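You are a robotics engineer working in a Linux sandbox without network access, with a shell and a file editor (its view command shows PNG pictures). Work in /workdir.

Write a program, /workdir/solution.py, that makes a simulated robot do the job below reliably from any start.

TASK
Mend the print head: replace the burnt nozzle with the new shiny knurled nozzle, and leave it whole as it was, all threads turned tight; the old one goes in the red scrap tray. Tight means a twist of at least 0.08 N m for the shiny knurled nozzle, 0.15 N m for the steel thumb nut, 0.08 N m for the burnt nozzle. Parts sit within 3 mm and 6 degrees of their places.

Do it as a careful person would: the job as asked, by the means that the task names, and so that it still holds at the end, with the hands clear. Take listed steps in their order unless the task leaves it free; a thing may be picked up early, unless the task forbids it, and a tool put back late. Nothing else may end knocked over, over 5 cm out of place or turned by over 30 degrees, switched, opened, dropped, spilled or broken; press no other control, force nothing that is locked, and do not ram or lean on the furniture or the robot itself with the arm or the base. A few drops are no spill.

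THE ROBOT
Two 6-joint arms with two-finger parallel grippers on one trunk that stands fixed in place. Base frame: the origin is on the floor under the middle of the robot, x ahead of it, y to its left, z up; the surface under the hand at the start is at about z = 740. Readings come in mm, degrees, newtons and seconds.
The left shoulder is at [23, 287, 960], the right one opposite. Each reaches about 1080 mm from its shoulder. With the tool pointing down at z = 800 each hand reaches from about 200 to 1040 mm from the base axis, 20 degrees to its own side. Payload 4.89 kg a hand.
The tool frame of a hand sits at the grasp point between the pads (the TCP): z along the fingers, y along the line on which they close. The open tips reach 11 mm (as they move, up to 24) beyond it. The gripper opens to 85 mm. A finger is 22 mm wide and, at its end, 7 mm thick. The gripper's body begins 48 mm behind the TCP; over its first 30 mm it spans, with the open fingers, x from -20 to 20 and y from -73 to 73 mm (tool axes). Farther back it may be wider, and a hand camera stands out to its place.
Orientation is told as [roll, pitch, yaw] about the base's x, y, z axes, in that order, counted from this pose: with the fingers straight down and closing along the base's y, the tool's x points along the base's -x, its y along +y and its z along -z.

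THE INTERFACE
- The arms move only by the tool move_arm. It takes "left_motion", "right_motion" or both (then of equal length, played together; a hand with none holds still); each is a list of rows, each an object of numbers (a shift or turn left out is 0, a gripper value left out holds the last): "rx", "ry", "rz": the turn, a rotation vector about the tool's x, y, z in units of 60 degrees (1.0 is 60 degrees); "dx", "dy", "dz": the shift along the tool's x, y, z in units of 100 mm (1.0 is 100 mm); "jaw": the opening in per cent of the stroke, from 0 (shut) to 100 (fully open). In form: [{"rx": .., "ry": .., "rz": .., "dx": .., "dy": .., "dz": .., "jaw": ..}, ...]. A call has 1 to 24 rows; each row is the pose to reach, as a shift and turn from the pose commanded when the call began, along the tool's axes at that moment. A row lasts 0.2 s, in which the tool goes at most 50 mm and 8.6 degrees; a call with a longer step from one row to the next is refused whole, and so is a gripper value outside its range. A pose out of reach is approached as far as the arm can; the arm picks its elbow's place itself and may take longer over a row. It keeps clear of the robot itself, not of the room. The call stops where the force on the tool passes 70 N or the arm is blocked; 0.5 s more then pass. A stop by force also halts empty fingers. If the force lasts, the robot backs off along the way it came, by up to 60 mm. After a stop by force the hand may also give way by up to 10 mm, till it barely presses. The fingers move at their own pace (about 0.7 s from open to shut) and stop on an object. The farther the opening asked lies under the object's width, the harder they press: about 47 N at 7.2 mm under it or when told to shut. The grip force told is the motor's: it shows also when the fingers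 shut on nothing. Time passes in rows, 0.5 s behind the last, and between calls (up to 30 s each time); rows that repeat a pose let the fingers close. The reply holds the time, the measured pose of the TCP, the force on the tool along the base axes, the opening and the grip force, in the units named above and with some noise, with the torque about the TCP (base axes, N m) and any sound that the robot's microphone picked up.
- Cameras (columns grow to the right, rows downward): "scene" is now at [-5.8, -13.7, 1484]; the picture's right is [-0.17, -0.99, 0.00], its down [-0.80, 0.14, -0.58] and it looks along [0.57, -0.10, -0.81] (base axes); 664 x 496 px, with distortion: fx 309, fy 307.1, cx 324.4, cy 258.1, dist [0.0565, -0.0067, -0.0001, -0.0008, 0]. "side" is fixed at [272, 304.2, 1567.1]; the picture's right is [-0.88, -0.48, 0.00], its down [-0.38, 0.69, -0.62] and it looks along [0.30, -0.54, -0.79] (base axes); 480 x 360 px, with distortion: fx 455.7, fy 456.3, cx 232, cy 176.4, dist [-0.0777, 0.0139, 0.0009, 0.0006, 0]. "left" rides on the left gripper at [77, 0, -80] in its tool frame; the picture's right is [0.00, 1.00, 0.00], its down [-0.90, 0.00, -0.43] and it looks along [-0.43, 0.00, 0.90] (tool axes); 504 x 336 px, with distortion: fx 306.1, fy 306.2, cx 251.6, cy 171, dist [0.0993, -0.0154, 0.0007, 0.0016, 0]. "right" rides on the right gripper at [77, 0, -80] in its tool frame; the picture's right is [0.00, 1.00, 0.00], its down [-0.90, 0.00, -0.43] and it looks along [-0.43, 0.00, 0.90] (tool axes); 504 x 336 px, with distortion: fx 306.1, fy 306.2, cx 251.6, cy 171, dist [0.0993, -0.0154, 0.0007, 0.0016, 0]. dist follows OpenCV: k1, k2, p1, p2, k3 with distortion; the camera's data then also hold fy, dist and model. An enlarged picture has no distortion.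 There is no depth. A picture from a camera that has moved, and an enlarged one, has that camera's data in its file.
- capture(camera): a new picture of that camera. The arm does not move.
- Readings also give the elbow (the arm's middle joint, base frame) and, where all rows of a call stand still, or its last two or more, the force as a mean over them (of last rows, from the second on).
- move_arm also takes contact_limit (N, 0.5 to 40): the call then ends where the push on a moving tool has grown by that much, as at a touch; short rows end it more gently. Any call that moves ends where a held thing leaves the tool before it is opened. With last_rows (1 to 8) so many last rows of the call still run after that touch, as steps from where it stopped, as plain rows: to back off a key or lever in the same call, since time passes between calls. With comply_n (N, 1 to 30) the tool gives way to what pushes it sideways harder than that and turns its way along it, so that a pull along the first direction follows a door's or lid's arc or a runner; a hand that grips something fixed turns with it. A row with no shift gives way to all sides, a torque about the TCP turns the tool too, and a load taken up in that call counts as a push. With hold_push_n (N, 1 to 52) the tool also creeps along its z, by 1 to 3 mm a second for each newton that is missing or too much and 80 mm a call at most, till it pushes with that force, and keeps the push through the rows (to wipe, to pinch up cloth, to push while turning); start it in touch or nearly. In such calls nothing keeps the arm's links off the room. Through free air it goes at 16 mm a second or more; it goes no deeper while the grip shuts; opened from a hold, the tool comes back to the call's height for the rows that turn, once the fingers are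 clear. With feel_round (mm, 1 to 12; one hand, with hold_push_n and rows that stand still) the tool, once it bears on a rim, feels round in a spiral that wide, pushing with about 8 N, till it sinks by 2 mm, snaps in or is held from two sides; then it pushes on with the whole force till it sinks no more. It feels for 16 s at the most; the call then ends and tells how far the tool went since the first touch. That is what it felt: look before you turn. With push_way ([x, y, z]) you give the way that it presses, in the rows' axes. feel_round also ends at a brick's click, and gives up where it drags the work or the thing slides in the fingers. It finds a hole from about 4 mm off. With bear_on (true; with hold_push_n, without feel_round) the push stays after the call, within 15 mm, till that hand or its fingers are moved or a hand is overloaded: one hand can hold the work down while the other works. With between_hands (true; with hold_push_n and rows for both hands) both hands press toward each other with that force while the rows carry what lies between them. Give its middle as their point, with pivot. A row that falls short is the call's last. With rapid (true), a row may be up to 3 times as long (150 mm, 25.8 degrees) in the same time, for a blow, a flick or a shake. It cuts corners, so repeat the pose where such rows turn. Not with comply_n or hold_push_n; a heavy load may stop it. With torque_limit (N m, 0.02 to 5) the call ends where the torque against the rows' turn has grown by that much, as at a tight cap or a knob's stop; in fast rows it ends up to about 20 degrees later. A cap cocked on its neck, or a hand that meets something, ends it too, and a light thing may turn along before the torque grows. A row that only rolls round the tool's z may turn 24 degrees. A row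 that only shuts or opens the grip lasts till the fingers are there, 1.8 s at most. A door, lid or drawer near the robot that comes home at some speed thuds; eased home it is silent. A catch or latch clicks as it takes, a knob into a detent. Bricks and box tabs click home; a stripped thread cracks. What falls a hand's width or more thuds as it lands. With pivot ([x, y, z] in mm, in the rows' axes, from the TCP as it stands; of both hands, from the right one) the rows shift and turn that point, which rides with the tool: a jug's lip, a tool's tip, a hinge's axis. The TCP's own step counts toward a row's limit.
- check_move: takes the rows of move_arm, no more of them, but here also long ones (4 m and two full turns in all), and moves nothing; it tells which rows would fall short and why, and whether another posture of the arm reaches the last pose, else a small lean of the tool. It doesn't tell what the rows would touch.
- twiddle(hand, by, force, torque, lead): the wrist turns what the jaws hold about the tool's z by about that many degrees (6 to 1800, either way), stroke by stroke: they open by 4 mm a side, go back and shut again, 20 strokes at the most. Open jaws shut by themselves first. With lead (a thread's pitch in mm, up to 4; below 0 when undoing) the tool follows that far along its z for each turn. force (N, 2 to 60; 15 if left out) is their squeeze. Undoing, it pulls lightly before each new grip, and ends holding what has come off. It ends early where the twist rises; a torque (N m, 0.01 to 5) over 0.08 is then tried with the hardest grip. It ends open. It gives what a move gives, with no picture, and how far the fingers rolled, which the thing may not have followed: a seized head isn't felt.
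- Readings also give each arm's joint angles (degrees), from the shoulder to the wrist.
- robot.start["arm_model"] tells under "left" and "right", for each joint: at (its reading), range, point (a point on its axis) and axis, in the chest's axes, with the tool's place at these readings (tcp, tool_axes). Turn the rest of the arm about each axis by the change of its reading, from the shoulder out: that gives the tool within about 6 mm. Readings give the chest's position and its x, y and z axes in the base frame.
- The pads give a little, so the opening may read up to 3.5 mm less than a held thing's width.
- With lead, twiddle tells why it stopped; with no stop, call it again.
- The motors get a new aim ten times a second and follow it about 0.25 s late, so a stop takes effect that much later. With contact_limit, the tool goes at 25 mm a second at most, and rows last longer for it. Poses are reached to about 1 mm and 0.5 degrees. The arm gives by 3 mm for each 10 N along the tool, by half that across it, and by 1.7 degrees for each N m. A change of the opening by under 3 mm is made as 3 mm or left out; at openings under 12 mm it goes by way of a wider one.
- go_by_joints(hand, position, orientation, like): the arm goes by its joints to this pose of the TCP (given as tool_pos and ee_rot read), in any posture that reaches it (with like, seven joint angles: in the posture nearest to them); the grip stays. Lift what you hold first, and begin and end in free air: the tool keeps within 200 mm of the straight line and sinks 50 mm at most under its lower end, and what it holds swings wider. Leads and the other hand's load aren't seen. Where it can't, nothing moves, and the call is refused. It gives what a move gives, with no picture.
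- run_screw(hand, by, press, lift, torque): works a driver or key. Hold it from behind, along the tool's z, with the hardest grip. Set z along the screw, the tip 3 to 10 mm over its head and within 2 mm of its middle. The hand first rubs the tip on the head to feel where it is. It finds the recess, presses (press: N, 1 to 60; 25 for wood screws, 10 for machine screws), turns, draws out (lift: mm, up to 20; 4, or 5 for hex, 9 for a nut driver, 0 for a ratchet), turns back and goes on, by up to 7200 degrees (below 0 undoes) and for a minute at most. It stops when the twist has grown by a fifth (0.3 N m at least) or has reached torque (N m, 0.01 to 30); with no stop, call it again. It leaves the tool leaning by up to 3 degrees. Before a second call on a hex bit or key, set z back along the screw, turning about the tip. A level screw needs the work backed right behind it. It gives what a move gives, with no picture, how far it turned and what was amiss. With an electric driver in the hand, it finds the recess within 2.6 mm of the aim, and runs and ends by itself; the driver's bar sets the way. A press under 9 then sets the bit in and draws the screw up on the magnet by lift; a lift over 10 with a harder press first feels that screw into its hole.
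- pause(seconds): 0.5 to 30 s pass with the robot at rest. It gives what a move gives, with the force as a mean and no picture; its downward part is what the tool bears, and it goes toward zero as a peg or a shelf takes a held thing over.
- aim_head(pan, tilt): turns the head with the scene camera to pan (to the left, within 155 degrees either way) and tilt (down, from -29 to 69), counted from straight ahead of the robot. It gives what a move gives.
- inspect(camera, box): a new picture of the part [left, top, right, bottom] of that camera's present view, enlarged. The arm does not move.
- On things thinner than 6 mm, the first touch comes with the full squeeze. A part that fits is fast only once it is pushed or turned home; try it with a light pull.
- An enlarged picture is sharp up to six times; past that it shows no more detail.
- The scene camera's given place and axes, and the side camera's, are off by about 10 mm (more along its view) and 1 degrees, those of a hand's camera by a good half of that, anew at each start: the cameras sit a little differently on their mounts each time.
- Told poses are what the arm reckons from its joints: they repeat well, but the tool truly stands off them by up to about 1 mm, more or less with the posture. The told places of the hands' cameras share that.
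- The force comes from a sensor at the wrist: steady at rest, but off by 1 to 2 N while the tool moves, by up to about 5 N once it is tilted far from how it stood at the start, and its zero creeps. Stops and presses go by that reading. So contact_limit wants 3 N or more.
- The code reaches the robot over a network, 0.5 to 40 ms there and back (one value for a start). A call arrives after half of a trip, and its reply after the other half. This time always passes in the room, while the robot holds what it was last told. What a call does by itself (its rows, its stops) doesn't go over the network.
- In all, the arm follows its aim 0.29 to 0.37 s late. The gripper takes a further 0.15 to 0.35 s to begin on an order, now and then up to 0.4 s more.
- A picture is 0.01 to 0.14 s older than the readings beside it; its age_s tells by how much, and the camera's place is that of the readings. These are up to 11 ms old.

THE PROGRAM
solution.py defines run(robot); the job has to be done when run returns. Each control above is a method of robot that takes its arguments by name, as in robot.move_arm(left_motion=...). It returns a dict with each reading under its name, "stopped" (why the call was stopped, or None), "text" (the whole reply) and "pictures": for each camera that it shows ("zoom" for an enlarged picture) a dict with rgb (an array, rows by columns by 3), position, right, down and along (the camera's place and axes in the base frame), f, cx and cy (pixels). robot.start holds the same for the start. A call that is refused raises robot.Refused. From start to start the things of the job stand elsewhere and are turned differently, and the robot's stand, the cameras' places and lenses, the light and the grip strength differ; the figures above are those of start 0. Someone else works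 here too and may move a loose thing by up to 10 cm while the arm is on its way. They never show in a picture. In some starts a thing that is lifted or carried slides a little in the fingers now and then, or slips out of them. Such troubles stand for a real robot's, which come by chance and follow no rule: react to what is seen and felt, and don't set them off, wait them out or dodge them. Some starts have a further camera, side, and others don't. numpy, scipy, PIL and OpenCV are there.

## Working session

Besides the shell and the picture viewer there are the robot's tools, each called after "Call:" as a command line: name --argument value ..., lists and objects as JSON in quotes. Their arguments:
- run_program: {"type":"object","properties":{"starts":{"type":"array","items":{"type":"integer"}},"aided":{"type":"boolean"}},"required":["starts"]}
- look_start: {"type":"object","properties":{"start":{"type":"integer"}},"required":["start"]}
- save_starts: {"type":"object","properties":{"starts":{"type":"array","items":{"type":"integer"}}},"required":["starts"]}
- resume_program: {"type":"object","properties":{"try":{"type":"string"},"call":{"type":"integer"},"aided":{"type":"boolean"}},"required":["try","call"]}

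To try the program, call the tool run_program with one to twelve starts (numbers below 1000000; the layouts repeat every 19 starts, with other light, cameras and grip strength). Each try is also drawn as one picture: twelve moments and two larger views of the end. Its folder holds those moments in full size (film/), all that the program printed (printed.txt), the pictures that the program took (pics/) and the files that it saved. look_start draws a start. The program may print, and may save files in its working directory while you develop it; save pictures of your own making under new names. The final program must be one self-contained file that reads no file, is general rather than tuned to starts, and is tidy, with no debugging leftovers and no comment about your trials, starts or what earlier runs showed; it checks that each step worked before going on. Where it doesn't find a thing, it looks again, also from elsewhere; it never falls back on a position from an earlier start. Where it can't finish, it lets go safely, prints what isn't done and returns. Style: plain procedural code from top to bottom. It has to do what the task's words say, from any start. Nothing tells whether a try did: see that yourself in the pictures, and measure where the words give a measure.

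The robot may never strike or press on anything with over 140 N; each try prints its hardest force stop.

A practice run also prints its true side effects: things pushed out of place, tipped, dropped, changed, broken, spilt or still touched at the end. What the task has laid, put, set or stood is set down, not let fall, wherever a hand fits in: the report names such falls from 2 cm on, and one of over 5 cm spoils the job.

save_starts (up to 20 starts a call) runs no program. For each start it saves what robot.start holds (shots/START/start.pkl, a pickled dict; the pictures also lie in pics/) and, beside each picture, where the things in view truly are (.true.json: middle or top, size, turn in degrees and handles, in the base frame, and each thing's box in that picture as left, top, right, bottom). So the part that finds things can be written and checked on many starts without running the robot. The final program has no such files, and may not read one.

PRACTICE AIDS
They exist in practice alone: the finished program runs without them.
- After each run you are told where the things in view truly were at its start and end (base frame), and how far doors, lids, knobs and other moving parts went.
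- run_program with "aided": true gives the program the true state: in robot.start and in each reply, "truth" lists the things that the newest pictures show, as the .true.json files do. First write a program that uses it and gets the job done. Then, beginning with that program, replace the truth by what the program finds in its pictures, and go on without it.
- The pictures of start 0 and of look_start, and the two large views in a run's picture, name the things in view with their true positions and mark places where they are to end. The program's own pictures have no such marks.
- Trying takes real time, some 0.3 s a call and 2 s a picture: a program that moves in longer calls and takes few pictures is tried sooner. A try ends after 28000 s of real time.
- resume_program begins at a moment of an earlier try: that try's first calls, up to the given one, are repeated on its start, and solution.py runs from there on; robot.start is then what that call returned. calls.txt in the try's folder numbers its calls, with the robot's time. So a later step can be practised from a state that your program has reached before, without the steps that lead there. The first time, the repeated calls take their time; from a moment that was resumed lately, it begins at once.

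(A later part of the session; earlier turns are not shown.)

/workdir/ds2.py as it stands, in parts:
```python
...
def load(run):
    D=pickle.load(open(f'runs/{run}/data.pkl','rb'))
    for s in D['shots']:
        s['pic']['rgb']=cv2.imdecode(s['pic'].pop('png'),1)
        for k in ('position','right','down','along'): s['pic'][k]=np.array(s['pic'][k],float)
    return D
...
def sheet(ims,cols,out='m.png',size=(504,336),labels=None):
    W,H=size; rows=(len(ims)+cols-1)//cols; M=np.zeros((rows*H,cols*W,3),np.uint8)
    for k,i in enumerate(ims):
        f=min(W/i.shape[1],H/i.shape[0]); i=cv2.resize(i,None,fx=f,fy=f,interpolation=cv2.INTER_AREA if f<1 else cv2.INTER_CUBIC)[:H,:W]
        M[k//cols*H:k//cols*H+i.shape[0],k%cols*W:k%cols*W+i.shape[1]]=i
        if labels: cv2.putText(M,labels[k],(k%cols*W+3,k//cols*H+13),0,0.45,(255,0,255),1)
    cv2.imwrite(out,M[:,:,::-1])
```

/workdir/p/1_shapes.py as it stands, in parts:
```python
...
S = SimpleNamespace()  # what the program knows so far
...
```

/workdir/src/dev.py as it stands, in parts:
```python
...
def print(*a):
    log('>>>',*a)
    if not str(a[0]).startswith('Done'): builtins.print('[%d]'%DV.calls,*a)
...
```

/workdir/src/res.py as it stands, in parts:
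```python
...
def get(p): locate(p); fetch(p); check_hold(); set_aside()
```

```bash
cd /workdir && cat p/5_find.py
```

```text
# ---------------------------------------------------------------- finding the head

def head_sightings(picture):
    """Places where the picture shows a small round blue patch; those near the robot and next to orange come first."""
    red, blue, _ = np.moveaxis(tones(picture, 0.6), 2, 0)
    blueness = blue - red
    labels, count = ndimage.label(blueness > np.maximum(0.25, 0.3 * ndimage.maximum_filter(blueness, 9)))
    found = []
    for label in range(1, count + 1):
        pixels = np.argwhere(labels == label)[:, ::-1]
        place = on_level(picture, pixels.mean(0), S.table + 100)
        scale, size = pixels_per_mm(picture, place), np.ptp(pixels, axis=0).max() + 1
        in_reach = 350 < place[0] < 850 and -300 < place[1] < 500
        if in_reach and 14 * scale < size < 48 * scale and len(pixels) > 0.25 * size ** 2:
            around = ndimage.binary_dilation(labels == label, iterations=int(8 * scale) + 2)
            orange = np.percentile(-blueness[around], 90)
            found.append((apart(place, 0 * UP) - 400 * min(orange, 0.8), place))
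    return [place for _, place in sorted(found, key=lambda each: each[0])]


def outlooks():
    """Wide pictures of the table, from ever new places."""
    yield act('capture', camera='scene')['pictures']['scene']
    for place in np.array([(500, 200), (700, 200), (700, -100), (500, -100)], float):
        travel(place, 0, 380)
        yield wide_picture()
    for pan in (25, -25):
        act('aim_head', pan=pan, tilt=50)
        yield act('capture', camera='scene')['pictures']['scene']


def find_head():
    """Find the head and the way its duct points, from a height that clears all that is on the table."""
    for outlook in outlooks():
        for guess in head_sightings(outlook)[:3]:
            travel(guess, S.angles[0], 340, jaw=85)
            for place in head_sightings(wide_picture()):
                if apart(place, guess) < 70:
                    picture = close_up(place, 75)
                    poses = [(np.r_[place[:2], S.table], framed(yaw)) for yaw in range(0, 360, 3)]
                    foot, frame = search(picture, WHOLE, poses, 10)[1]
                    poses = [(foot + z * UP, framed(yaw) @ frame) for yaw in range(-6, 7) for z in range(-20, 21, 5)]
                    score, (foot, frame) = search(picture, WHOLE, poses, 10)
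                    if score > 0.36:
                        HEAD.pose = np.r_[foot[:2], S.table], frame
                        return
    raise Trouble('the print head is not in sight')


def calibrate(pictures, doubt):
    """Fit the error of the camera's mount and the head's pose to pictures of the circles on the head's top,
    which may show up to doubt mm from where they are expected."""
    def mark_poses(unknowns):
        S.mount_error = unknowns[:6]
        HEAD.pose = np.r_[unknowns[6:8], S.table], framed(unknowns[8])
        return [(HEAD.pose[0] + HEAD.pose[1] @ [x, 0, MARK_LEVEL], np.eye(3)) for _ in pictures for x in (0, -STUD)]

    def centre_errors(unknowns):
        poses = mark_poses(unknowns)
        return [(project(picture, pose[0]) - pixel) / 2 for (picture, _), pose, pixel in zip(pairs, poses, centres)]

    def edge_errors(unknowns):
        poses = mark_poses(unknowns)
        return [misses(picture, pose, each) * each[3] / 0.15 for (picture, _), pose, each in zip(pairs, poses, found)]

    def solve(errors, unknowns, loss):
        return least_squares(lambda u: np.concatenate(errors(u) + [u[:3] / 6, u[3:6] / 0.6]), unknowns, loss=loss).x

    unknowns = np.r_[S.mount_error, HEAD.pose[0][:2], heading(HEAD.pose[1][:, 0])]
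    pairs = [(picture, mark) for picture in pictures for mark in MARKS]
    centres = [project(picture, search(picture, mark, [pose], doubt)[1][0])
               for (picture, mark), pose in zip(pairs, mark_poses(unknowns))]
    for loss in ('soft_l1', 'cauchy'):
        unknowns = solve(centre_errors, unknowns, loss)
    for span in (1.2, 0.8, 0.6):
        found = [edges(picture, mark, pose, span) for (picture, mark), pose in zip(pairs, mark_poses(unknowns))]
        unknowns = solve(edge_errors, unknowns, 'cauchy')
    errors = [misses(picture, pose, each) for (picture, _), pose, each in zip(pairs, mark_poses(unknowns), found)]
    if np.median(np.abs(np.concatenate(errors))) > 0.2:
        raise Trouble('the pictures of the head do not agree')


def measure_head():
    """Measure the head from eight sides and by a touch on its nut, and map the table around it."""
    S.mount_error = np.zeros(6)
    find_head()
    pictures = []
    middle = HEAD.pose[0] + HEAD.pose[1] @ [-STUD / 2, 0, MARK_LEVEL]
    for turn, side in ((135, 50), (45, -50), (-45, 50), (-135, -50)):
        yaw = middle_yaw(middle) + turn
        travel(middle + side * way(yaw + 90), yaw, 270)
        pictures.append(close_up(middle, 68))
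    calibrate(pictures, 40)
    middle = HEAD.pose[0] + HEAD.pose[1] @ [-STUD / 2, 0, MARK_LEVEL]
    for turn, x in ((-90, 0), (-90, -STUD), (90, -STUD), (90, 0)):
        yaw = heading(HEAD.pose[1][:, 0]) + turn
        travel(HEAD.pose[0] + HEAD.pose[1] @ [x, 0, 0] + 12 * way(yaw), yaw)
        move(np.r_[S.aim[:2], S.table + 150])
        pictures.append(close_up(middle, 45))
    calibrate(pictures, 14)
    nut_top = seat_of(NUT)[0] + (6 + tip_reach(0)) * UP
    travel(nut_top, S.angles[0], jaw=0)
    move(nut_top + 15 * UP)
    if not move(nut_top - 15 * UP, step=1.5, contact_limit=4):
        raise Trouble('the nut was not felt')
    S.table += tcp()[2] - nut_top[2] + 0.2
    calibrate(pictures, 14)
    for part in (NUT, DUCT, SOCK, OLD):
        part.pose = seat_of(part)
    survey(HEAD.pose[0])


# ---------------------------------------------------------------- finding loose things

def seat_of(part):
    place, frame = HEAD.pose
    return place + frame @ [-STUD if part is NUT else 0, 0, part.seat], frame


def on_seat(part, pose):
    """Whether it stands on its own place on the head, be it loosely."""
    seat = seat_of(part)[0]
    return apart(pose[0], seat) < 3 and -4 < pose[0][2] - seat[2] < 13 and tilt_of(pose[1]) < 15


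def lowest_point(thing, pose):
    return (pose[0] + np.vstack(thing.solids) @ pose[1].T)[:, 2].min()


def bounds(thing, pose):
    """Middle and radius of a ball around it."""
    points = np.vstack(thing.solids)
    middle = (points.min(0) + points.max(0)) / 2
    return pose[0] + pose[1] @ middle, np.linalg.norm(points - middle, axis=1).max()


def looks_like(thing, picture, pose):
    """Whether the shape is filled with the thing's colour. Brass must also end there, as orange plastic is much alike."""
    match = coloured_like(thing, tones(picture))
    outside = ndimage.distance_transform_edt(~silhouette(picture, thing.solids, pose)) / pixels_per_mm(picture, pose[0])
    inside, around = match[outside == 0], match[(outside > 1.5) & (outside < 5)]
    return around.size > 0 and inside.sum() > (0.35 + around.mean() * (thing is NEW)) * inside.size


def plausible(thing, pose):
    """Whether it rests on its seat, on top of the head, or on the table, plate or tray and outside the head's body."""
    x, y, _ = (pose[0] - HEAD.pose[0]) @ HEAD.pose[1]
    level = lowest_point(thing, pose) - S.table
    if np.hypot(x, y) < 33 or (-70 < x < 0 and abs(y) < 17):
        return on_seat(thing, pose) or 71 < level < 98
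    return -6 < level < 10


def examine(thing, place):
    """Look from two sides at a place on the surface under it. Gives the thing's pose if it is there."""
    radius = bounds(thing, (place, np.eye(3)))[1]
    height = max(SAFE, place[2] - S.table + 110, 4 * radius)
    facing = heading(place - HEAD.pose[0]) + (180 if apart(place, HEAD.pose[0]) < 110 else 0)
    if apart(place, station(place, 0, height)[0]) > 20:
        facing = heading(place - SHOULDER)
    yaws = sorted((facing - 45, facing + 45), key=lambda yaw: abs(wrist_yaw(yaw, place) - S.angles[0]))
    travel(place, yaws[0], height, jaw=None if S.held else 85)
    first = close_up(place + 10 * UP, radius + 22)
    matches = []
    for roll, lean, level in thing.rests:
        round_top = thing not in (DUCT, TRAY) and lean % 180 == 0
        frames = [framed(yaw, roll, lean) for yaw in range(0, 1 if round_top else 180 if thing is TRAY else 360, 8)]
        poses = [(np.r_[(place - bounds(thing, (0, frame))[0])[:2], place[2] + level], frame) for frame in frames]
        score, pose = search(first, thing, poses, 24)
        if score > 0.2 and looks_like(thing, first, pose):
            matches.append((score, pose))
    if not matches:
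        return None
    top_score, pose = max(matches, key=lambda match: match[0])
    travel(bounds(thing, pose)[0], yaws[1], height)
    second = close_up(pose[0], np.linalg.norm(np.vstack(thing.solids), axis=1).max() + 12)
    fits = []
    for score, (spot, frame) in matches:
        if score > 0.6 * top_score:
            poses = [(spot, framed(yaw) @ frame) for yaw in range(0, 360 if thing is DUCT else 1, 4)]
            other, frame = search(second, thing, poses, 12)[1]
            eyes = camera_of(first)[0], camera_of(second)[0]
            rays = np.c_[spot - eyes[0], eyes[1] - other]
            crossing = eyes[0] + rays[:, 0] * np.linalg.lstsq(rays, eyes[1] - eyes[0], rcond=None)[0][0]
            fits.append(refine([first, second], thing, (crossing, frame), [2, 2, 2, 3, 3, 6]))
    for quality, pose in sorted(fits, key=lambda fit: -fit[0]):
        easily_mistaken = thing in NOZZLES and tilt_of(pose[1]) < 20 and not on_seat(thing, pose)
        if quality > (0.5 if not plausible(thing, pose) else 0.42 if easily_mistaken else 0.3):
            return pose
    return None


def still_there(thing):
    """Take another look from where the hand is, and touch up the thing's pose if it has stayed."""
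    middle, radius = bounds(thing, thing.pose)
    quality, pose = refine([close_up(middle, radius + 6)], thing, thing.pose, [1, 1, 0, 0, 0, 2])
    if quality > 0.22:
        thing.pose = pose
    return quality > 0.22


def likely_places(thing):
    """Places on the map where a lone patch of the thing's size stands out; new, near and well coloured ones first."""
    size = np.sqrt(footprint(HEAD.pose[0] + np.vstack(thing.solids) @ framed(0, *thing.rests[0][:2]).T).sum())
    seen = np.isfinite(S.colours[..., 0]).sum(0).clip(1)
    patch = coloured_like(thing, S.colours).sum(0) / seen * ~S.bare + 0.3 * (S.clutter > 0)
    for other in PARTS:
        if other.pose and other is not thing:
            patch[distance_from(other) < 7] = 0
    patch = ndimage.gaussian_filter(patch, size / 3) - ndimage.gaussian_filter(patch, size)
    found = []
    for cell in np.argwhere((patch == ndimage.maximum_filter(patch, int(size) + 4)) & (patch > 0.04)):
        place = cells()[tuple(cell)]
        distance = apart(cells(), place) / (CELL * size)
        lone = np.mean(S.clutter[(distance > 0.9) & (distance < 1.3)] == 0)
        new = S.first_bare[distance < 0.5].mean()
        if lone > 0.1:
            nearness = np.exp(-apart(place, HEAD.pose[0]) / 200)
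            found.append((patch[tuple(cell)] * lone ** 2 * (1 + 3 * new) * nearness, place))
    return [place for _, place in sorted(found, key=lambda each: -each[0])]


def places_to_look(thing):
    """Where it was last, then where new surveys of an ever wider part of the table suggest, and on the head."""
    if thing.pose:
        yield np.r_[bounds(thing, thing.pose)[0][:2], lowest_point(thing, thing.pose)]
    else:
        yield from likely_places(thing)[:3]
    for shift in ((0, 0), (0, -150), (-100, 70), (100, 70)):
        survey(HEAD.pose[0] + np.r_[shift, 0])
        yield from likely_places(thing)[:4]
        if shift == (0, 0) and thing.pose and thing is not TRAY:
            yield from (HEAD.pose[0] + HEAD.pose[1] @ [x, 0, 80] for x in (0, -30, -STUD))
            yield from (HEAD.pose[0] + HEAD.pose[1] @ [x, y, 5] for x in (-60, 10) for y in (-35, 35))
            if TRAY.pose:
                yield TRAY.pose[0] - 8 * UP


def locate(thing):
    for place in places_to_look(thing):
        pose = examine(thing, place)
        if pose:
            thing.pose = pose
            explain(thing)
            return pose
    raise Trouble(f'the {thing.name} is not in sight')
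```

```bash
cd /workdir && cat p/6_hands.py
```

```text
# ---------------------------------------------------------------- planning grips

LEANS = (0, -20, 20, -35, 35, 50, 60)


def fits(part, frame):
    """Whether a part that is turned like this in the hand can be put on the head."""
    if part in NOZZLES and abs(pitch_of(frame) + 90) < 15:
        return abs(frame[1, 2]) < 0.1
    return tilt_of(frame) < 12 and (part is not DUCT or frame[0, 0] > 0.9)


def landing_lean(part, frame):
    """The lean at which a part that is turned like this in the hand lands best: a nozzle lying, the others upright.
    The duct, which will not stay on its side, is brought so near to upright that it tips onto its foot."""
    if part is DUCT:
        return np.clip(-pitch_of(frame), -37, 75)
    leans = [near(pitch - pitch_of(frame), 0) for pitch in ((90, -90, 0) if part in NOZZLES else (0, 90, -90, 180))]
    return np.clip(min(leans, key=lambda lean: max(-37 - lean, 0, lean - 63)), -37, 63)


def hold_from_above(part):
    return (part.depth - tip_reach(part.width)) * UP


def hold_between(part, frame, leans):
    """Where in the hand a part's origin can lie deepest between the pads, with the tips off the table at these leans."""
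    x, depth = np.meshgrid(np.arange(-8, 8.1, 0.25), np.arange(-2, 8.1, 0.25))
    free = np.ones(x.shape, bool)
    for lean, gap in zip(leans, (1, -1)):
        room = -lowest_point(part, (0, framed(0, 0, lean) @ frame)) - gap
        free &= depth * way(lean)[0] + (11 - x * np.sign(lean)) * abs(way(lean)[1]) <= room
    best = np.where(free, np.minimum(depth, 11 - abs(x)) + 0.01 * x, -99).argmax()
    return np.array([x.flat[best], 0, depth.flat[best] - tip_reach(part.width)])


def grips(part, pose, height, leans=LEANS):
    """Ways to grip a part at this pose: score, the hand's place and angles, the part's pose in it, and its clearance.
    The jaws may close askew on a nozzle, which then mostly turns to lie square in them."""
    place, frame = pose
    if part is DUCT:
        yaws = [(heading(frame[:, 1]) + side, 0) for side in (-90, 90)]
    elif 20 < tilt_of(frame) < 160:
        skews = (0, -15, 15, -30, 30) if part in NOZZLES else (0,)
        yaws = [(heading(frame[:, 2]) + flip + skew, skew) for flip in (0, 180) for skew in skews]
    else:
        yaws = [(yaw, 0) for yaw in range(0, 360, 20)]
    points = obstacles(height, place)
    points = points[points[:, 2] > lowest_point(part, pose) + 3]
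    for yaw, skew in yaws:
        turn = abs(near(yaw - middle_yaw(place), 0))
        for lean in leans:
            angles = (wrist_yaw(yaw, place), 0, lean)
            held = framed(yaw - skew, 0, lean).T @ frame
            after = landing_lean(part, held)
            landed = framed(0, 0, after) @ held
            upright = tilt_of(held) < 12 and lean == 0
            hold = hold_from_above(part) if upright else hold_between(part, held, (lean, after))
            hand = place - framed(*angles) @ hold
            gap = clearance(points, hand, angles, part.opening)
            score = min(gap, 10) + 10 * min(gap, 0) + 5 * fits(part, held) - 0.06 * abs(lean) - 0.25 * abs(skew)
            score -= 0.01 * turn + 50 * (turn > 165) + 8 * sum(np.allclose(angles, tried, atol=8) for tried in S.tried)
            if part not in NOZZLES:
                score += 0.5 * (tilt_of(frame) - tilt_of(landed))
            if part is not DUCT or landed[2, 0] < 0.5:
                yield score, hand, angles, (hold, held), gap


def landing(part, place, angles, points):
    """Score, the hand's place and angles, and the part's pose for setting the held part down at a place."""
    frame = framed(*angles)
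    origin = place - lowest_point(part, (0, frame @ S.held[1])) * UP
    hand = origin - frame @ S.held[0]
    gap = clearance(points[points[:, 2] > place[2] + 3], hand, angles, part.opening)
    effort = 0.02 * abs(wrist_yaw(angles[0], place) - S.angles[0]) + 0.03 * apart(hand, S.aim)
    return 2 * min(gap, 15) + 10 * min(gap, 0) - effort, hand, angles, (origin, frame @ S.held[1])


def landings(part, lean):
    """Ways to set the held part down near the head, with room around it and a good grip to be had on it."""
    height = heights(part)
    room = room_around(height)
    distance = apart(GRID, 0 * UP)
    cost = 0.03 * apart(cells(), S.aim) + 0.1 * (apart(cells(), SHOULDER) - 780).clip(0)
    cost += 0.05 * distance + 0.5 * (distance - 125).clip(0) + 100 * (distance < 90)
    for yaw in range(0, 360, 30):
        fit = room
        if part is DUCT:
            tab = framed(yaw, 0, lean) @ S.held[1] @ [-STUD, 0, 0]
            fit = np.minimum(room, 8 + ndimage.shift(room, -tab[1::-1] / CELL, order=0))
        merit = fit.clip(0, 50) - cost
        for side in (-1, 1):
            cell = (merit + 8 * side * (GRID @ way(yaw)) / distance.clip(1)).argmax()
            place = cells().reshape(-1, 3)[cell]
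            score, hand, angles, pose = landing(part, place, (yaw, 0, lean), obstacles(height, place))
            if not fits(part, S.held[1]):
                leans = [0] if part in NOZZLES or tilt_of(pose[1]) < 20 else LEANS
                score += 2 * max((grip[0] for grip in grips(part, pose, height, leans)), default=0)
            yield score + merit.flat[cell], hand, angles


# ---------------------------------------------------------------- taking and setting down
# S.part is the part in the hand and S.held its pose in the hand frame; both are None while the hand is empty.

def holding():
    return jaw_width() > 6 and S.now['left_finger_force'] > 2.5


def close_on(part, squeeze):
    """Shut the jaws and check that it is the part that lies between them."""
    jaws(squeeze)
    if not holding() or not -(16 if part is SOCK else 3) < jaw_width() - part.width < 4.5:
        raise Trouble(f'the jaws shut to {jaw_width():.0f} mm, not on the {part.name}')


def check_hold():
    """See how the part lies in the hand. Tells whether it could be made out; the soft sock is taken on trust."""
    part, (place, frame) = S.part, S.held
    if not holding():
        raise Trouble(f'the {part.name} has slipped out')
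    if part is SOCK:
        return True
    middle, radius = bounds(part, S.held)
    picture = {**close_up(tcp() + hand_frame() @ middle, radius + 4), **S.mount}
    quality, pose = refine([picture], part, S.held, [1.5, 0.5, 1, 1, 3, 3 if part is DUCT else 1])
    turns = [turned([0, 0, yaw]) @ turned([0, pitch, 0]) for pitch in range(-30, 31, 6)
             for yaw in (range(-9, 10, 3) if part is DUCT else [0])]
    start = search(picture, part, [(place, turn @ frame) for turn in turns], 7)[1]
    other_quality, other = refine([picture], part, start, [2, 0.5, 2, 2, 4, 3])
    if other_quality > quality + 0.06:
        quality, pose = other_quality, other
    if quality < 0.25:
        return False
    # One picture tells little about distance, so a shift is put down to a slide the way the part's weight pulls.
    ray, level = pose[0] - camera_of(picture)[0], hand_frame()[2, ::-1] * [1, 0, -1]
    slide = pose[0] - place - ray * ((pose[0] - place) @ level) / (ray @ level)
    S.held = place + slide * (np.linalg.norm(slide) > 1.2), pose[1]
    return True


def reach_for_seated(part):
    """Bring the open jaws around a part that stands on its seat."""
    place = np.r_[seat_of(part)[0][:2], part.pose[0][2]] - hold_from_above(part)
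    travel(place, heading(part.pose[1][:, 0]) if part is DUCT else middle_yaw(place), jaw=part.opening)
    move(place + 20 * UP)
    if move(place, step=4, contact_limit=8):
        raise Trouble(f'the fingers did not pass around the {part.name}')


def pull_off(part):
    """Unscrew or pull a part from its seat and lift it clear."""
    reach_for_seated(part)
    if part.tight and not any('come off' in twist(by=-1800, force=20, lead=-1) for _ in range(6)):
        raise Trouble(f'the {part.name} has not come off its thread')
    close_on(part, 0)
    S.part, S.held = part, (hold_from_above(part), np.eye(3))
    clear = np.r_[S.aim[:2], seat_of(part)[0][2] + part.rise + 5 - S.held[0][2]]
    if move(clear, step=4, **({} if part is SOCK else {'contact_limit': 25})):
        release()
        raise Trouble(f'the {part.name} still holds fast')


def pick_up(part):
    """Take a loose part, after a last look from just over it."""
    _, hand, angles, (hold, held), _ = first_in_reach(grips(part, part.pose, heights(part)))
    S.tried.append(angles)
    frame = framed(*angles)
    back = (min(bounds(part, part.pose)[1], 20) + 16) * frame[:, 2]
    if not approach(hand + back, angles, part.opening):
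        raise Trouble(f'something is in the way to the {part.name}')
    if not still_there(part):
        raise Trouble(f'the {part.name} is no longer where it was')
    hand = part.pose[0] - frame @ hold
    move(hand + back)
    if move(hand, step=4, contact_limit=6) and np.linalg.norm(tcp() - hand) > 2:
        raise Trouble(f'the fingers did not pass around the {part.name}')
    hold = (part.pose[0] - tcp()) @ frame * [1, 0, 1]
    close_on(part, part.squeeze)
    if jaw_width() > part.width + 1.2:  # it has not turned square
        held = frame.T @ part.pose[1]
    S.part, S.held, S.tried = part, (hold, held), []
    move(S.aim + 10 * UP, step=5)
    move(S.aim + 25 * frame[:, 2])


def release():
    """Open the jaws from the part and draw them back along the fingers."""
    frame = hand_frame()
    S.part.pose = tcp() + frame @ S.held[0], frame @ S.held[1]
    jaws(S.part.opening + 3)
    S.part = S.held = None
    move(S.aim + 30 * frame[:, 2])


def set_down(options):
    """Lower the held part in the best of these ways till it is felt to land, and let go of it."""
    for _ in range(4):
        hand, angles = first_in_reach(options)[1:3]
        if approach(hand + 35 * UP, angles):
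            move(np.r_[hand[:2], S.table], step=1.5, contact_limit=4)
        if tcp()[2] < hand[2] + 12:
            break
        options = [each for each in options if apart(each[1], hand) > 40 or abs(near(each[2][0] - angles[0], 0)) > 50]
    release()


def set_aside():
    travel(S.aim, S.angles[0])
    check_hold()
    set_down(list(landings(S.part, landing_lean(S.part, S.held[1]))))


def topple_duct():
    """Tip a duct that lies on its side onto its foot, with a brisk push against its upper rim."""
    place, frame = DUCT.pose
    push = way(heading(-frame[:, 2]))
    start = place - 32 * push + (13 + tip_reach(0)) * UP
    if approach(start + 15 * UP, (heading(push) + 90, 0, 0), 0) and not move(start, step=3, contact_limit=6):
        move(start + 32 * push)


def push_clear(part):
    """Push a part that is hemmed in toward more room, with the shut fingers."""
    (place, frame), height = part.pose, heights(part)
    room, points, options = room_around(height), obstacles(height, place), []
    for angle in range(0, 360, 20):
        push = way(angle)
        behind = (np.vstack(part.solids) @ frame.T @ -push).max() + 3
        gain = np.mean([min(room.flat[apart(cells(), place + far * push).argmin()], 25) for far in (15, 30)])
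        for turn, lean, level in itertools.product((0, 90, 180, 270), (0, -20, 20), (3, 8)):
            angles = (wrist_yaw(angle + turn, place), 0, lean)
            tips = np.r_[place[:2], S.table + level + abs(lean) / 5] - (behind + (8 if turn % 180 else 12)) * push
            hand = tips + tip_reach(0) * framed(*angles)[:, 2]
            gap = min(clearance(points, hand + far * push, angles, 0) for far in (0, 15, 30))
            effort = 0.1 * abs(lean) + 0.3 * level + 50 * (abs(angles[0] - middle_yaw(place)) > 165)
            options.append((gain + 10 * min(gap, 1.5) - effort, hand, angles, push))
    _, hand, angles, push = first_in_reach(options)
    if approach(hand + 35 * UP, angles, 0) and not move(hand, step=3, contact_limit=5):
        move(hand + 33 * push, step=3, contact_limit=6)
        move(S.aim - 3 * push)


def take(part):
    """Get hold of a part where it was last seen, after making it lie so that the fingers can pass around it."""
    if on_seat(part, part.pose):
        return pull_off(part)
    for _ in range(3):
        if part is DUCT and abs(part.pose[1][2, 1]) > 0.7:
            topple_duct()
        elif max(grips(part, part.pose, heights(part)), key=lambda grip: grip[0])[4] < 0:
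            push_clear(part)
        else:
            break
        locate(part)
    pick_up(part)
```

```bash
cd /workdir && cat p/7_job.py; cat src/dev.py; cat src/drop.py; cat mkres.py
```

```text
# ---------------------------------------------------------------- the steps of the job

def on_head(pose):
    return pose[0][2] > S.table + 50


def take_off(part):
    """Take a part off the head and set it on the table."""
    if not S.failures or on_head(locate(part)):
        take(part)
        set_aside()
        if on_head(locate(part)):
            raise Trouble(f'the {part.name} is still on the head')


def in_tray(pose):
    place, frame = TRAY.pose
    return (np.abs((pose[0] - place) @ frame) < [38, 33, 20]).all()


def scrap(part):
    """Put a part in the scrap tray, unless it is seen to lie there."""
    if S.failures or not on_head(part.pose):
        locate(part)
    locate(TRAY)
    if in_tray(part.pose):
        return
    take(part)
    travel(TRAY.pose[0], S.angles[0])
    if not still_there(TRAY):
        locate(TRAY)
    check_hold()
    floor, lean = TRAY.pose[0] - 8 * UP, landing_lean(part, S.held[1])
    points = obstacles(heights(part), floor)
    options = [landing(part, floor, (yaw, 0, lean + more), points) for more in (0, -30, 30) for yaw in range(0, 360, 15)]
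    set_down([(score - abs(angles[2] - lean), hand, angles) for score, hand, angles, _ in options])
    if not in_tray(locate(part)):
        raise Trouble(f'the {part.name} is not in the tray')


def fetch(part):
    """Take a part in a grip that will do to put it on the head, turning or moving it on the table as needed."""
    for _ in range(4):
        take(part)
        if fits(part, S.held[1]):
            return
        set_aside()
        locate(part)
    raise Trouble(f'no good grip on the {part.name} was found')


def lower_onto_seat(part):
    """Line the held part up over its seat, lower it till it rests there and let go of it."""
    seat, seat_frame = seat_of(part)
    lean = 90 * (tilt_of(S.held[1]) > 45)
    yaw = heading(seat_frame[:, 0]) if part is DUCT else middle_yaw(seat) + 85 * (lean > 0)
    travel(seat + 70 * (lean > 0) * way(yaw), yaw)
    if lean:
        check_hold()
        move(S.aim, S.angles + [0, 0, lean])
    above = seat + (part.rise + 8) * UP - framed(*S.angles) @ S.held[0]
    move(np.r_[above[:2], S.aim[2]])
    move(above)
    for nudge in (0, 1, -1):
        if not (check_hold() and fits(part, S.held[1])):
            raise Trouble(f'the {part.name} has slid in the fingers')
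        angles = S.angles * [1, 0, 0] + [0, 0, -pitch_of(S.held[1]) if part in (NEW, DUCT) else 0]
        if part is DUCT:
            angles[0] = near(yaw + nudge - heading(S.held[1][:, 0]), angles[0])
        home = seat - framed(*angles) @ S.held[0]
        move(home + (part.rise + 4) * UP, angles)
        move(home - 3 * UP, step=2, contact_limit=15 if part is SOCK else 5)
        if tcp()[2] - home[2] > part.loose and part.tight:
            down = (-UP @ hand_frame() @ TOOL).tolist()
            act('move_arm', left_motion=[{}] * 3, hold_push_n=8, feel_round=4, push_way=down)
            take_bearings()
        if tcp()[2] - home[2] <= part.loose:
            return release()
        move(home + (part.rise + 8) * UP, step=5)
    raise Trouble(f'the {part.name} does not go onto its seat')


def tighten(part):
    """Screw a part down, then prove its twist with the wrist's sensor."""
    reach_for_seated(part)
    if not any(twist(by=1800, force=15, lead=1, torque=1.5 * part.tight) for _ in range(5)):
        raise Trouble(f'the {part.name} does not draw tight')
    move(seat_of(part)[0] - hold_from_above(part), (S.angles[0], 0, 0), step=2)
    close_on(part, 0)
    slack, twists = S.now['left_moment'][2], [0]
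    while max(twists) < 1.5 * part.tight and len(twists) < 9:
        move(S.aim, S.angles - [3, 0, 0])
        twists.append(S.now['left_moment'][2] - slack)
    jaws(part.opening)
    if max(twists) < 1.2 * part.tight:
        raise Trouble(f'the {part.name} bore only {max(twists):.2f} N m')


def press_sock():
    """Press the sock home with the finger tips on either side of the nozzle's tip."""
    home = seat_of(SOCK)[0] + (13.3 + tip_reach(10)) * UP
    travel(home, S.angles[0], jaw=10)
    move(np.r_[home[:2], SOCK.pose[0][2] + 13.3 + tip_reach(10) + 6])
    move(home - 15 * UP, step=1, contact_limit=38)
    if 'snap' not in S.now['text']:
        act('move_arm', left_motion=[{}] * 8, hold_push_n=50)
        take_bearings()
    move(home + 20 * UP, jaw=20)


def at_home(part, pose):
    seat, frame = seat_of(part)
    aligned = part is not DUCT or abs(near(heading(pose[1][:, 0]) - heading(frame[:, 0]), 0)) < 4
    upright = part.tight or tilt_of(pose[1]) < 5
    return on_seat(part, pose) and aligned and upright and abs(pose[0][2] - seat[2]) < 2.2


def put_on(part):
    """Put a part on the head and make it fast."""
    if not at_home(part, locate(part)):
        fetch(part)
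        lower_onto_seat(part)
    if part.tight:
        tighten(part)
    if part is SOCK:
        press_sock()
    part.pose = seat_of(part)
    if not at_home(part, locate(part)):
        raise Trouble(f'the {part.name} does not sit home')


def fallen_pose(part):
    """Where a part that has slipped out most likely is: back on its seat, or on the table under the hand."""
    place = tcp() + hand_frame() @ S.held[0]
    if apart(place, seat_of(part)[0]) < 10:
        return seat_of(part)
    roll, lean, level = part.rests[0]
    return np.r_[place[:2], S.table + level], framed(0, roll, lean)


def let_go():
    """Set down whatever is in the hand, and rise clear with open jaws. Tells whether that worked."""
    for _ in range(4):
        try:
            if S.part and holding():
                set_aside()
            elif S.part:
                S.part.pose = fallen_pose(S.part)
                S.part = S.held = None
            jaws(min(jaw_width() + 10, 85))
            travel(S.aim, S.angles[0], 220)
            return True
        except (Trouble, S.robot.Refused) as trouble:
            print(f'While letting go: {trouble}.')
    return False


def park_right_arm():
    frame = Rotation.from_euler('xyz', S.now['right_ee_rot'], degrees=True).as_matrix() @ TOOL
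    shift = (np.array([400., -560., 1100.]) - S.now['right_tool_pos']) @ frame / 100
    act('move_arm', right_motion=[dict(zip(('dx', 'dy', 'dz'), (shift * i / 20).tolist())) for i in range(1, 21)])


def get_ready(robot):
    """Forget all, note how the hand's camera is mounted, and put the right arm out of the way."""
    vars(S).update(robot=robot, now=robot.start, table=740., mount_error=np.zeros(6), first_bare=None,
                   part=None, held=None, tried=[], failures=0, aim=np.zeros(3), angles=np.zeros(3))
    for thing in PARTS + [TRAY, HEAD]:
        thing.pose = None
    take_bearings()
    S.camera = act('capture', camera='left')['pictures']['left']
    S.mount = {key: np.array(S.camera[key]) @ hand_frame() for key in ('right', 'down', 'along')}
    S.mount['position'] = (S.camera['position'] - tcp()) @ hand_frame()
    park_right_arm()


def run(robot):
    get_ready(robot)
    steps = [('find and measure the head', measure_head),
             ('take off the thumb nut', take_off, NUT),
             ('take off the cooling duct', take_off, DUCT),
             ('take off the silicone sock', take_off, SOCK),
             ('put the burnt nozzle in the scrap tray', scrap, OLD),
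             ('screw in the new nozzle', put_on, NEW),
             ('press on the silicone sock', put_on, SOCK),
             ('put on the cooling duct', put_on, DUCT),
             ('screw on the thumb nut', put_on, NUT),
             ('see that the burnt nozzle lies in the scrap tray', scrap, OLD)]
    while steps and S.failures < 8:
        words, step, *part = steps[0]
        try:
            step(*part)
        except (Trouble, robot.Refused) as trouble:
            print(f'Could not {words}: {trouble}.')
            S.failures += 1
            if not let_go():
                break
        else:
            print(f'Done: {words}.')
            steps, S.failures = steps[1:], 0
    let_go()
    if steps:
        print('Not done: ' + '; '.join(words for words, *_ in steps) + '.')


# ================================================================= dev harness
import pickle, traceback, time as _time, builtins
np.set_printoptions(precision=2,suppress=True,linewidth=170)
DV=SimpleNamespace(calls=0,truth={},shots=[],log=open('log.txt','w'),maps=[],notes=[],ctx=[],inject={})
def log(*a): builtins.print('[%d %.0f]'%(DV.calls,S.now['time_s']),*a,file=DV.log,flush=True)
def print(*a):
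    log('>>>',*a)
    if not str(a[0]).startswith('Done'): builtins.print('[%d]'%DV.calls,*a)
TNAME={'thumb nut':'steel thumb nut','cooling duct':'cooling duct','silicone sock':'silicone sock','burnt nozzle':'burnt nozzle','new nozzle':'shiny knurled nozzle','scrap tray':'scrap tray'}
def truth_err(thing,pose):
    t=DV.truth.get(TNAME.get(getattr(thing,'name',''),''))
    if not t or pose is None: return ''
    return 'err %s truetilt %s'%(bounds(thing,pose)[0]-t['centre'],t['tilt'])
_act=act
def act(control,**a):
    DV.calls+=1
    if DV.calls>2500: raise RuntimeError('too many calls')
    r=_act(control,**a)
    for t in r.get('truth') or []: DV.truth[t['name']]=t
    if control in('capture','inspect'):
        pic=r['pictures']['zoom' if control=='inspect' else a['camera']]
        p={k:v for k,v in pic.items() if k!='rgb'}; p['png']=cv2.imencode('.png',pic['rgb'])[1]
        DV.shots.append(dict(tag=' '.join(DV.ctx[-2:]),pic=p,tcp=tcp(),R=hand_frame(),w=jaw_width(),truth=dict(DV.truth),call=DV.calls,err=S.mount_error.copy(),held=S.held,head=HEAD.pose,fits=[]))
    else:
        ex=[l for l in r['text'].split('\n') if not l.startswith(('left_','right_','chest','head pan','time_s','left joints','right joints'))]
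        if ex and ex!=['every row is in reach']: log('   ',control,' | '.join(ex).replace('the force on the tool changed by as much as was asked; the commanded pose now lies on the row\'s line, as far along as the tool got','touch')[:300],'F',S.now['left_contact_force'],'M',S.now['left_moment'][2],'w',jaw_width(),'z',tcp()[2])
    return r
def wrap(name,show=None,before=None):
    f=globals()[name]
    def g(*a,**k):
        DV.ctx.append(name+(':'+a[0].name if a and hasattr(a[0],'name') else ''))
        if before: before(*a,**k)
        try: r=f(*a,**k)
        finally: tag=DV.ctx.pop()
        if show: log(tag,show(r,*a,**k))
        return r
    globals()[name]=g
def P(pose): return None if pose is None else '%s tilt %.1f az %.0f yaw %.1f'%(pose[0]-(HEAD.pose[0] if HEAD.pose else 0),tilt_of(pose[1]),heading(pose[1][:,2]),heading(pose[1][:,0]))
def H(pose): return '%s pitch %.1f roll %.1f yaw %.1f'%(pose[0],pitch_of(pose[1]),np.degrees(np.arcsin(pose[1][1,2])),heading(pose[1][:,0]))
_refine=refine
def refine(pictures,shape,pose,freedom):
    q,r=_refine(pictures,shape,pose,freedom)
    DV.notes.append('%.2f'%q); DV.shots[-1]['fits'].append((getattr(shape,'name','whole'),q,r))
    return q,r
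def notes():
    n=' '.join(DV.notes); DV.notes.clear(); return 'q['+n+']'
def held_truth():
    t=DV.truth.get(TNAME[S.part.name])
    return '' if not t else 'err %s truetilt %s'%(bounds(S.part,S.held)[0]-(t['centre']-tcp())@hand_frame(),t['tilt'])
wrap('find_head',lambda r:(P(HEAD.pose),HEAD.pose[0],notes()))
wrap('calibrate',lambda r,p,d:(S.mount_error,HEAD.pose[0],round(heading(HEAD.pose[1][:,0]),2)))
wrap('examine',lambda r,t,p:'%s -> %s %s %s'%((p-HEAD.pose[0]).round(),P(r),notes(),truth_err(t,r)))
def keep_map(r,c):
    DV.maps.append(dict(call=DV.calls,bare=np.packbits(S.bare),colours=S.colours.astype(np.float16),clutter=S.clutter.astype(np.uint16),head=HEAD.pose,tone=S.table_tone,truth=dict(DV.truth))); return S.table_tone
wrap('survey',keep_map)
wrap('likely_places',lambda r,t:([(x-HEAD.pose[0])[:2].round().tolist() for x in r[:5]],'true',(np.array(DV.truth[TNAME[t.name]]['centre'])-HEAD.pose[0]).round() if TNAME[t.name] in DV.truth else ''))
wrap('first_in_reach',lambda r,*a:'score %.1f hand %s angles %s %s'%(r[0],r[1]-HEAD.pose[0],np.array(r[2]),(H(r[3])+' gap %.1f'%r[4] if len(r)>4 else r[3]) if len(r)>3 else ''))
wrap('still_there',lambda r,t:'%s %s %s'%(r,notes(),truth_err(t,t.pose)))
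wrap('pick_up',lambda r,p:'%s w %.1f %s %s'%(H(S.held),jaw_width(),notes(),held_truth()))
wrap('check_hold',lambda r:'%s %s w %.1f gf %.0f %s %s'%(r,H(S.held),jaw_width(),S.now['left_finger_force'],notes(),held_truth()))
wrap('release',None,lambda:log('release',S.part.name,'low %.1f'%(lowest_point(S.part,(tcp()+hand_frame()@S.held[0],hand_frame()@S.held[1]))-S.table),'at',tcp()+hand_frame()@S.held[0]-seat_of(S.part)[0]))
wrap('push_clear',lambda r,p:'F %s'%S.now['left_contact_force']); wrap('topple_duct',lambda r:'')
for n in('pull_off','lower_onto_seat','press_sock','measure_head'): wrap(n)
wrap('tighten',lambda r,p:'')
_move=move
def move(place,angles=None,*a,**k):
    r=_move(place,angles,*a,**k)
    if DV.ctx and DV.ctx[-1].startswith('tighten') and jaw_width()<24 and angles is not None: log('   proof',S.now['left_moment'][2],jaw_width())
    return r
_run=run
def run(robot):
    DV.truth={t['name']:t for t in robot.start.get('truth') or []}; DV.truth0=dict(DV.truth)
    try: _run(robot)
    except Exception: traceback.print_exc(); traceback.print_exc(file=DV.log)
    pickle.dump(dict(shots=DV.shots,maps=DV.maps,truth0=DV.truth0),open('data.pkl','wb'))

# ---- practice only: let each part fall once, somewhere on its way
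DV.dropped=set(); DV.rng=None
_travel=travel
def travel(place,yaw,height=SAFE,jaw=None):
    if DV.rng is None: DV.rng=np.random.default_rng(int(abs(S.robot.start['left_tool_pos'][0])*10))
    if S.part and S.part.name not in DV.dropped and apart(np.array(place),S.aim)>30 and (DV.rng.random()<0.6 or S.part in NOZZLES or not on_head((S.part.pose[0],0))):
        DV.dropped.add(S.part.name)
        _travel(S.aim+(np.r_[place[:2],S.aim[2]]-S.aim)*DV.rng.uniform(0.15,0.85),S.angles[0])
        log('INJECT drop',S.part.name,'at',tcp()-HEAD.pose[0])
        jaws(60)
        raise Trouble('injected drop')
    return _travel(place,yaw,height,jaw)
# mkres.py run call step[,step...] : build a solution that resumes there.  step = put_on:DUCT, take:DUCT ...
import sys,subprocess
from ds2 import *
run,call,steps=sys.argv[1],int(sys.argv[2]),sys.argv[3].split(',')
D=load(run); s=[s for s in D['shots'] if s['call']<=call][-1]; s0=D['shots'][0]
m=[m for m in D['maps']][0]
poses={}
mount={k:(s0['pic'][k]@s0['R']).tolist() for k in('right','down','along')}; mount['position']=((s0['pic']['position']-s0['tcp'])@s0['R']).tolist()
for sh in D['shots']:
    if sh['call']<=call and 'examine' in sh['tag'] and sh['fits']:
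        n,q,p=max(sh['fits'],key=lambda f:f[1])
        if q>0.33: poses[n]=(p[0].tolist(),p[1].tolist())
src='''
def run(robot):
    DV.truth={t['name']:t for t in robot.start.get('truth') or []}; DV.truth0=dict(DV.truth)
    globals()['park_right_arm']=lambda:None
    if 'left_tool_pos' not in robot.start: robot.start=robot.pause(seconds=0.5)
    get_ready(robot)
    j=S.now['left_joint angles']
    if abs(S.angles[2])<5: S.angles[0]=near(S.angles[0],j[6]-j[0])
    S.mount_error=np.array(%r); HEAD.pose=(np.array(%r),np.array(%r)); S.table=HEAD.pose[0][2]
    known=%r; S.mount={k:np.array(v) for k,v in %r.items()}
    for t in PARTS+[TRAY]:
        if t.name in known: t.pose=tuple(np.array(x) for x in known[t.name])
    try:
        jaws(60); survey(HEAD.pose[0])
        for f,p in %r:
            S.failures=1
            while S.failures<3:
                try: globals()[f](globals()[p]); log('>>> Done',f,p); break
                except Trouble as e: print(f,p,e); S.failures+=1; let_go()
    except Exception: traceback.print_exc(); traceback.print_exc(file=DV.log)
    pickle.dump(dict(shots=DV.shots,maps=DV.maps,truth0=DV.truth0),open('data.pkl','wb'))
def get(p): locate(p); fetch(p); check_hold(); set_aside()
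'''%(s['err'].tolist(),s['head'][0].tolist(),s['head'][1].tolist(),poses,mount,[tuple(x.split(':')) for x in steps])
open('src/res.py','w').write(src); print(subprocess.getoutput('./mk.sh src/dev.py src/res.py'),list(poses))
```

```bash
cd /workdir && ls runs | tail -20 && cat vs.py ds2.py lg.sh && cat runs/029*/log.txt | cut -c1-220 | tail -40
```

```text
023_start17
023_start2
024_start20
024_start23
024_start24
024_start25
024_start27
024_start28
024_start29
024_start30
025_start30
025_start31
025_start32
025_start34
025_start35
025_start37
026_start35
027_start35
028_start37
029_start32
# vs.py run:call ... : show the shots at these calls with the best fit drawn
from ds2 import *
ims=[];lab=[];C={}
NM={t.name:t for t in PARTS+[TRAY]}
for a in sys.argv[1:]:
    run,call=a.split(':'); D=C.get(run) or C.setdefault(run,load(run))
    s=[s for s in D['shots'] if s['call']<=int(call)][-1]
    S.mount_error=s['err']; pic=s['pic']; im=pic['rgb'].copy()
    # the told place is used by the program
    if 'mount' not in vars(S):
        s0=D['shots'][0]; S.mount={k:s0['pic'][k]@s0['R'] for k in('right','down','along')}; S.mount['position']=(s0['pic']['position']-s0['tcp'])@s0['R']
    pic={**pic,**{k:s['R']@v for k,v in S.mount.items()}}; pic['position']=pic['position']+s['tcp']
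    t=''
    if s['fits'] and 'check_hold' not in s['tag']:
        n,q,p=max(s['fits'],key=lambda f:f[1]); im=draw(pic,NM[n],p,im); t='%s %.2f'%(n,q)
    ims.append(im); lab.append('%s %d %s'%(run[-7:],s['call'],t))
sheet(ims,min(4,len(ims)),size=(450,300) if len(ims)>3 else (600,400),labels=lab)
import sys,time,glob,pickle,warnings
exec(''.join(open(f).read() for f in sorted(glob.glob('/workdir/p/[1-9]*.py'))))
np.set_printoptions(precision=2,suppress=True,linewidth=170)
S.mount_error=np.zeros(6); S.table=740.
def load(run):
    D=pickle.load(open(f'runs/{run}/data.pkl','rb'))
    for s in D['shots']:
        s['pic']['rgb']=cv2.imdecode(s['pic'].pop('png'),1)
        for k in ('position','right','down','along'): s['pic'][k]=np.array(s['pic'][k],float)
    return D
RUNS=['016_start%d'%s for s in (0,3,13,14,15,16,17)]+['015_start%d'%s for s in (3,7,10)]
CAL=pickle.load(open('cal1.pkl','rb'))
TN={'steel thumb nut':NUT,'cooling duct':DUCT,'silicone sock':SOCK,'burnt nozzle':OLD,'shiny knurled nozzle':NEW}
def draw(picture,shape,pose,im=None,col=(0,255,0)):
    im=picture['rgb'].copy() if im is None else im
    p,n=outline(picture,shape,pose)
    for u in project(picture,pose[0]+p@pose[1].T): cv2.circle(im,tuple(int(x) for x in np.rint(u*16)),14,col,-1,cv2.LINE_AA,4)
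    return im
def sheet(ims,cols,out='m.png',size=(504,336),labels=None):
    W,H=size; rows=(len(ims)+cols-1)//cols; M=np.zeros((rows*H,cols*W,3),np.uint8)
    for k,i in enumerate(ims):
        f=min(W/i.shape[1],H/i.shape[0]); i=cv2.resize(i,None,fx=f,fy=f,interpolation=cv2.INTER_AREA if f<1 else cv2.INTER_CUBIC)[:H,:W]
        M[k//cols*H:k//cols*H+i.shape[0],k%cols*W:k%cols*W+i.shape[1]]=i
        if labels: cv2.putText(M,labels[k],(k%cols*W+3,k//cols*H+13),0,0.45,(255,0,255),1)
    cv2.imwrite(out,M[:,:,::-1])
#!/bin/sh
# lg.sh run from to
awk -v a=$2 -v b=$3 '{n=substr($1,2)+0; if(n>=a&&n<=b) print}' runs/$1/log.txt | sed -e 's/the commanded pose is now the measured one//; s/(left hand)//; s/ roll [-0-9.]*//; s/(1 is at the shoulder)//; s/; another posture of the arm reaches the last pose//; s/  */ /g; s/\[ /[/g; s/silicone //g; s/cooling //g; s/thumb //g; s/truetilt/tt/' | cut -c1-${4:-200}
[10 393] survey [ 0.09 -0.18  5.37]
[14 406] examine:cooling duct [119.  10.   0.] -> [105.68  27.96  11.27] tilt 179.0 az 98 yaw 126.1 q[0.24 0.37 0.13 0.11] err [-0.27 -1.4   1.42] truetilt 180
[15 406] first_in_reach score 39.1 hand [111.08  58.6   26.9 ] angles [-10.   0.   0.] [-0.17 -0.98  0.  ]
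[21 435] push_clear:cooling duct F [0.5, -0.6, -0.3]
[27 448] examine:cooling duct [119.  10.   1.] -> [101.8   -6.06   9.88] tilt 177.4 az -96 yaw 140.9 q[0.17 0.32] err [-0.91 -1.36  0.93] truetilt 180
[28 448] first_in_reach score 39.1 hand [112.73 -68.02  26.9 ] angles [10.  0.  0.] [-0.17  0.98  0.  ]
[34 472] push_clear:cooling duct F [0.8, -0.4, -0.1]
[40 485] examine:cooling duct [119. -20.  -1.] -> [103.29  -3.39  10.69] tilt 178.5 az -158 yaw 139.2 q[0.22 0.39] err [-0.84 -1.23  0.91] truetilt 180
[41 485] first_in_reach score 39.1 hand [114.44 -66.63  26.9 ] angles [10.  0.  0.] [-0.17  0.98  0.  ]
[47 511] push_clear:cooling duct F [0.8, -0.2, -0.2]
[53 523] examine:cooling duct [120. -18.   0.] -> [104.14  -1.13  10.25] tilt 179.2 az -166 yaw 138.3 q[0.22 0.37] err [-0.21 -1.23  0.57] truetilt 180
[54 523] first_in_reach score -181.7 hand [105.72  -2.54  25.55] angles [138.32   0.   -20.  ] [ -3.25   0.   -15.1 ] pitch -160.5 roll 0.7 yaw -0.0 gap -20.5
[59 538] still_there:cooling duct True q[0.38] err [ 0.24 -2.03  0.57] truetilt 180
[61 541]     move_arm stopped in row 5 (left hand): touch F [-0.9, -0.7, 0.4] M -0.07 w 54.1 z 790.0
[61 541] >>> get DUCT the fingers did not pass around the cooling duct
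[69 557] examine:cooling duct [122. -17.  -0.] -> [103.82  -1.12  10.61] tilt 178.6 az -129 yaw 138.2 q[0.21 0.38] err [-0.57 -1.25  1.14] truetilt 180
[70 557] first_in_reach score 39.1 hand [115.06 -64.87  26.9 ] angles [10.  0.  0.] [-0.17  0.98  0.  ]
[76 582] push_clear:cooling duct F [0.5, -0.3, -0.4]
[82 595] examine:cooling duct [121. -16.   0.] -> [104.55  -0.    10.41] tilt 178.7 az -165 yaw 139.0 q[0.21 0.37] err [-0.61 -1.88  0.62] truetilt 180
[83 595] first_in_reach score 39.1 hand [115.72 -63.34  26.9 ] angles [10.  0.  0.] [-0.17  0.98  0.  ]
[89 620] push_clear:cooling duct F [0.8, -0.1, -0.3]
[95 632] examine:cooling duct [122. -15.   0.] -> [105.74   3.35  10.85] tilt 178.5 az -163 yaw 137.5 q[0.22 0.37] err [-0.83 -0.99  1.05] truetilt 180
[96 632] first_in_reach score 37.6 hand [117.07 -60.88  31.9 ] angles [10.  0.  0.] [-0.17  0.98  0.  ]
[102 656] push_clear:cooling duct F [0.4, -0.4, 0.0]
[108 668] examine:cooling duct [122. -12.   0.] -> [106.82   6.09  10.21] tilt 179.1 az 178 yaw 135.9 q[0.17 0.36 0.12 0.18] err [-0.17 -1.71  0.46] truetilt 180
[109 668] first_in_reach score -182.0 hand [108.34   4.62  25.51] angles [135.93   0.   -20.  ] [ -3.25   0.   -15.1 ] pitch -160.6 roll 0.6 yaw -0.0 gap -19.8
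[114 688] still_there:cooling duct True q[0.41] err [ 0.22 -2.18  0.46] truetilt 180
[116 691]     move_arm stopped in row 5 (left hand): touch F [-1.5, -0.5, 0.7] M -0.12 w 54.1 z 787.0
[116 691] >>> get DUCT the fingers did not pass around the cooling duct
```

```bash
cd /workdir && cat > t32.py <<'E'
from ds2 import *
D=load('029_start32')
ims=[]
s0=D['shots'][0]; S.mount={k:s0['pic'][k]@s0['R'] for k in('right','down','along')}; S.mount['position']=(s0['pic']['position']-s0['tcp'])@s0['R']
for c in (12,14,59,82):
    s=[s for s in D['shots'] if s['call']<=c][-1]
    ims.append(s['pic']['rgb'].copy()); print(s['call'],s['pic']['rgb'].shape,s['truth'].get('cooling duct'))
sheet(ims,2,size=(750,500))
E
timeout 100 python3 t32.py
```

```text
12 (332, 504, 3) {'name': 'cooling duct', 'centre': [634.0, 173.0, 750.0], 'size': [85.0, 40.0, 21.0], 'yaw': -54.0, 'tilt': 180, 'foot_top_z': [740.0, 761.0]}
14 (332, 504, 3) {'name': 'cooling duct', 'centre': [634.0, 173.0, 750.0], 'size': [85.0, 40.0, 21.0], 'yaw': -54.0, 'tilt': 180, 'foot_top_z': [740.0, 761.0]}
59 (332, 504, 3) {'name': 'cooling duct', 'centre': [636.0, 147.0, 750.0], 'size': [85.0, 40.0, 21.0], 'yaw': -42.0, 'tilt': 180, 'foot_top_z': [740.0, 761.0]}
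82 (332, 504, 3) {'name': 'cooling duct', 'centre': [637.0, 149.0, 750.0], 'size': [85.0, 40.0, 21.0], 'yaw': -41.0, 'tilt': 180, 'foot_top_z': [740.0, 761.0]}
```

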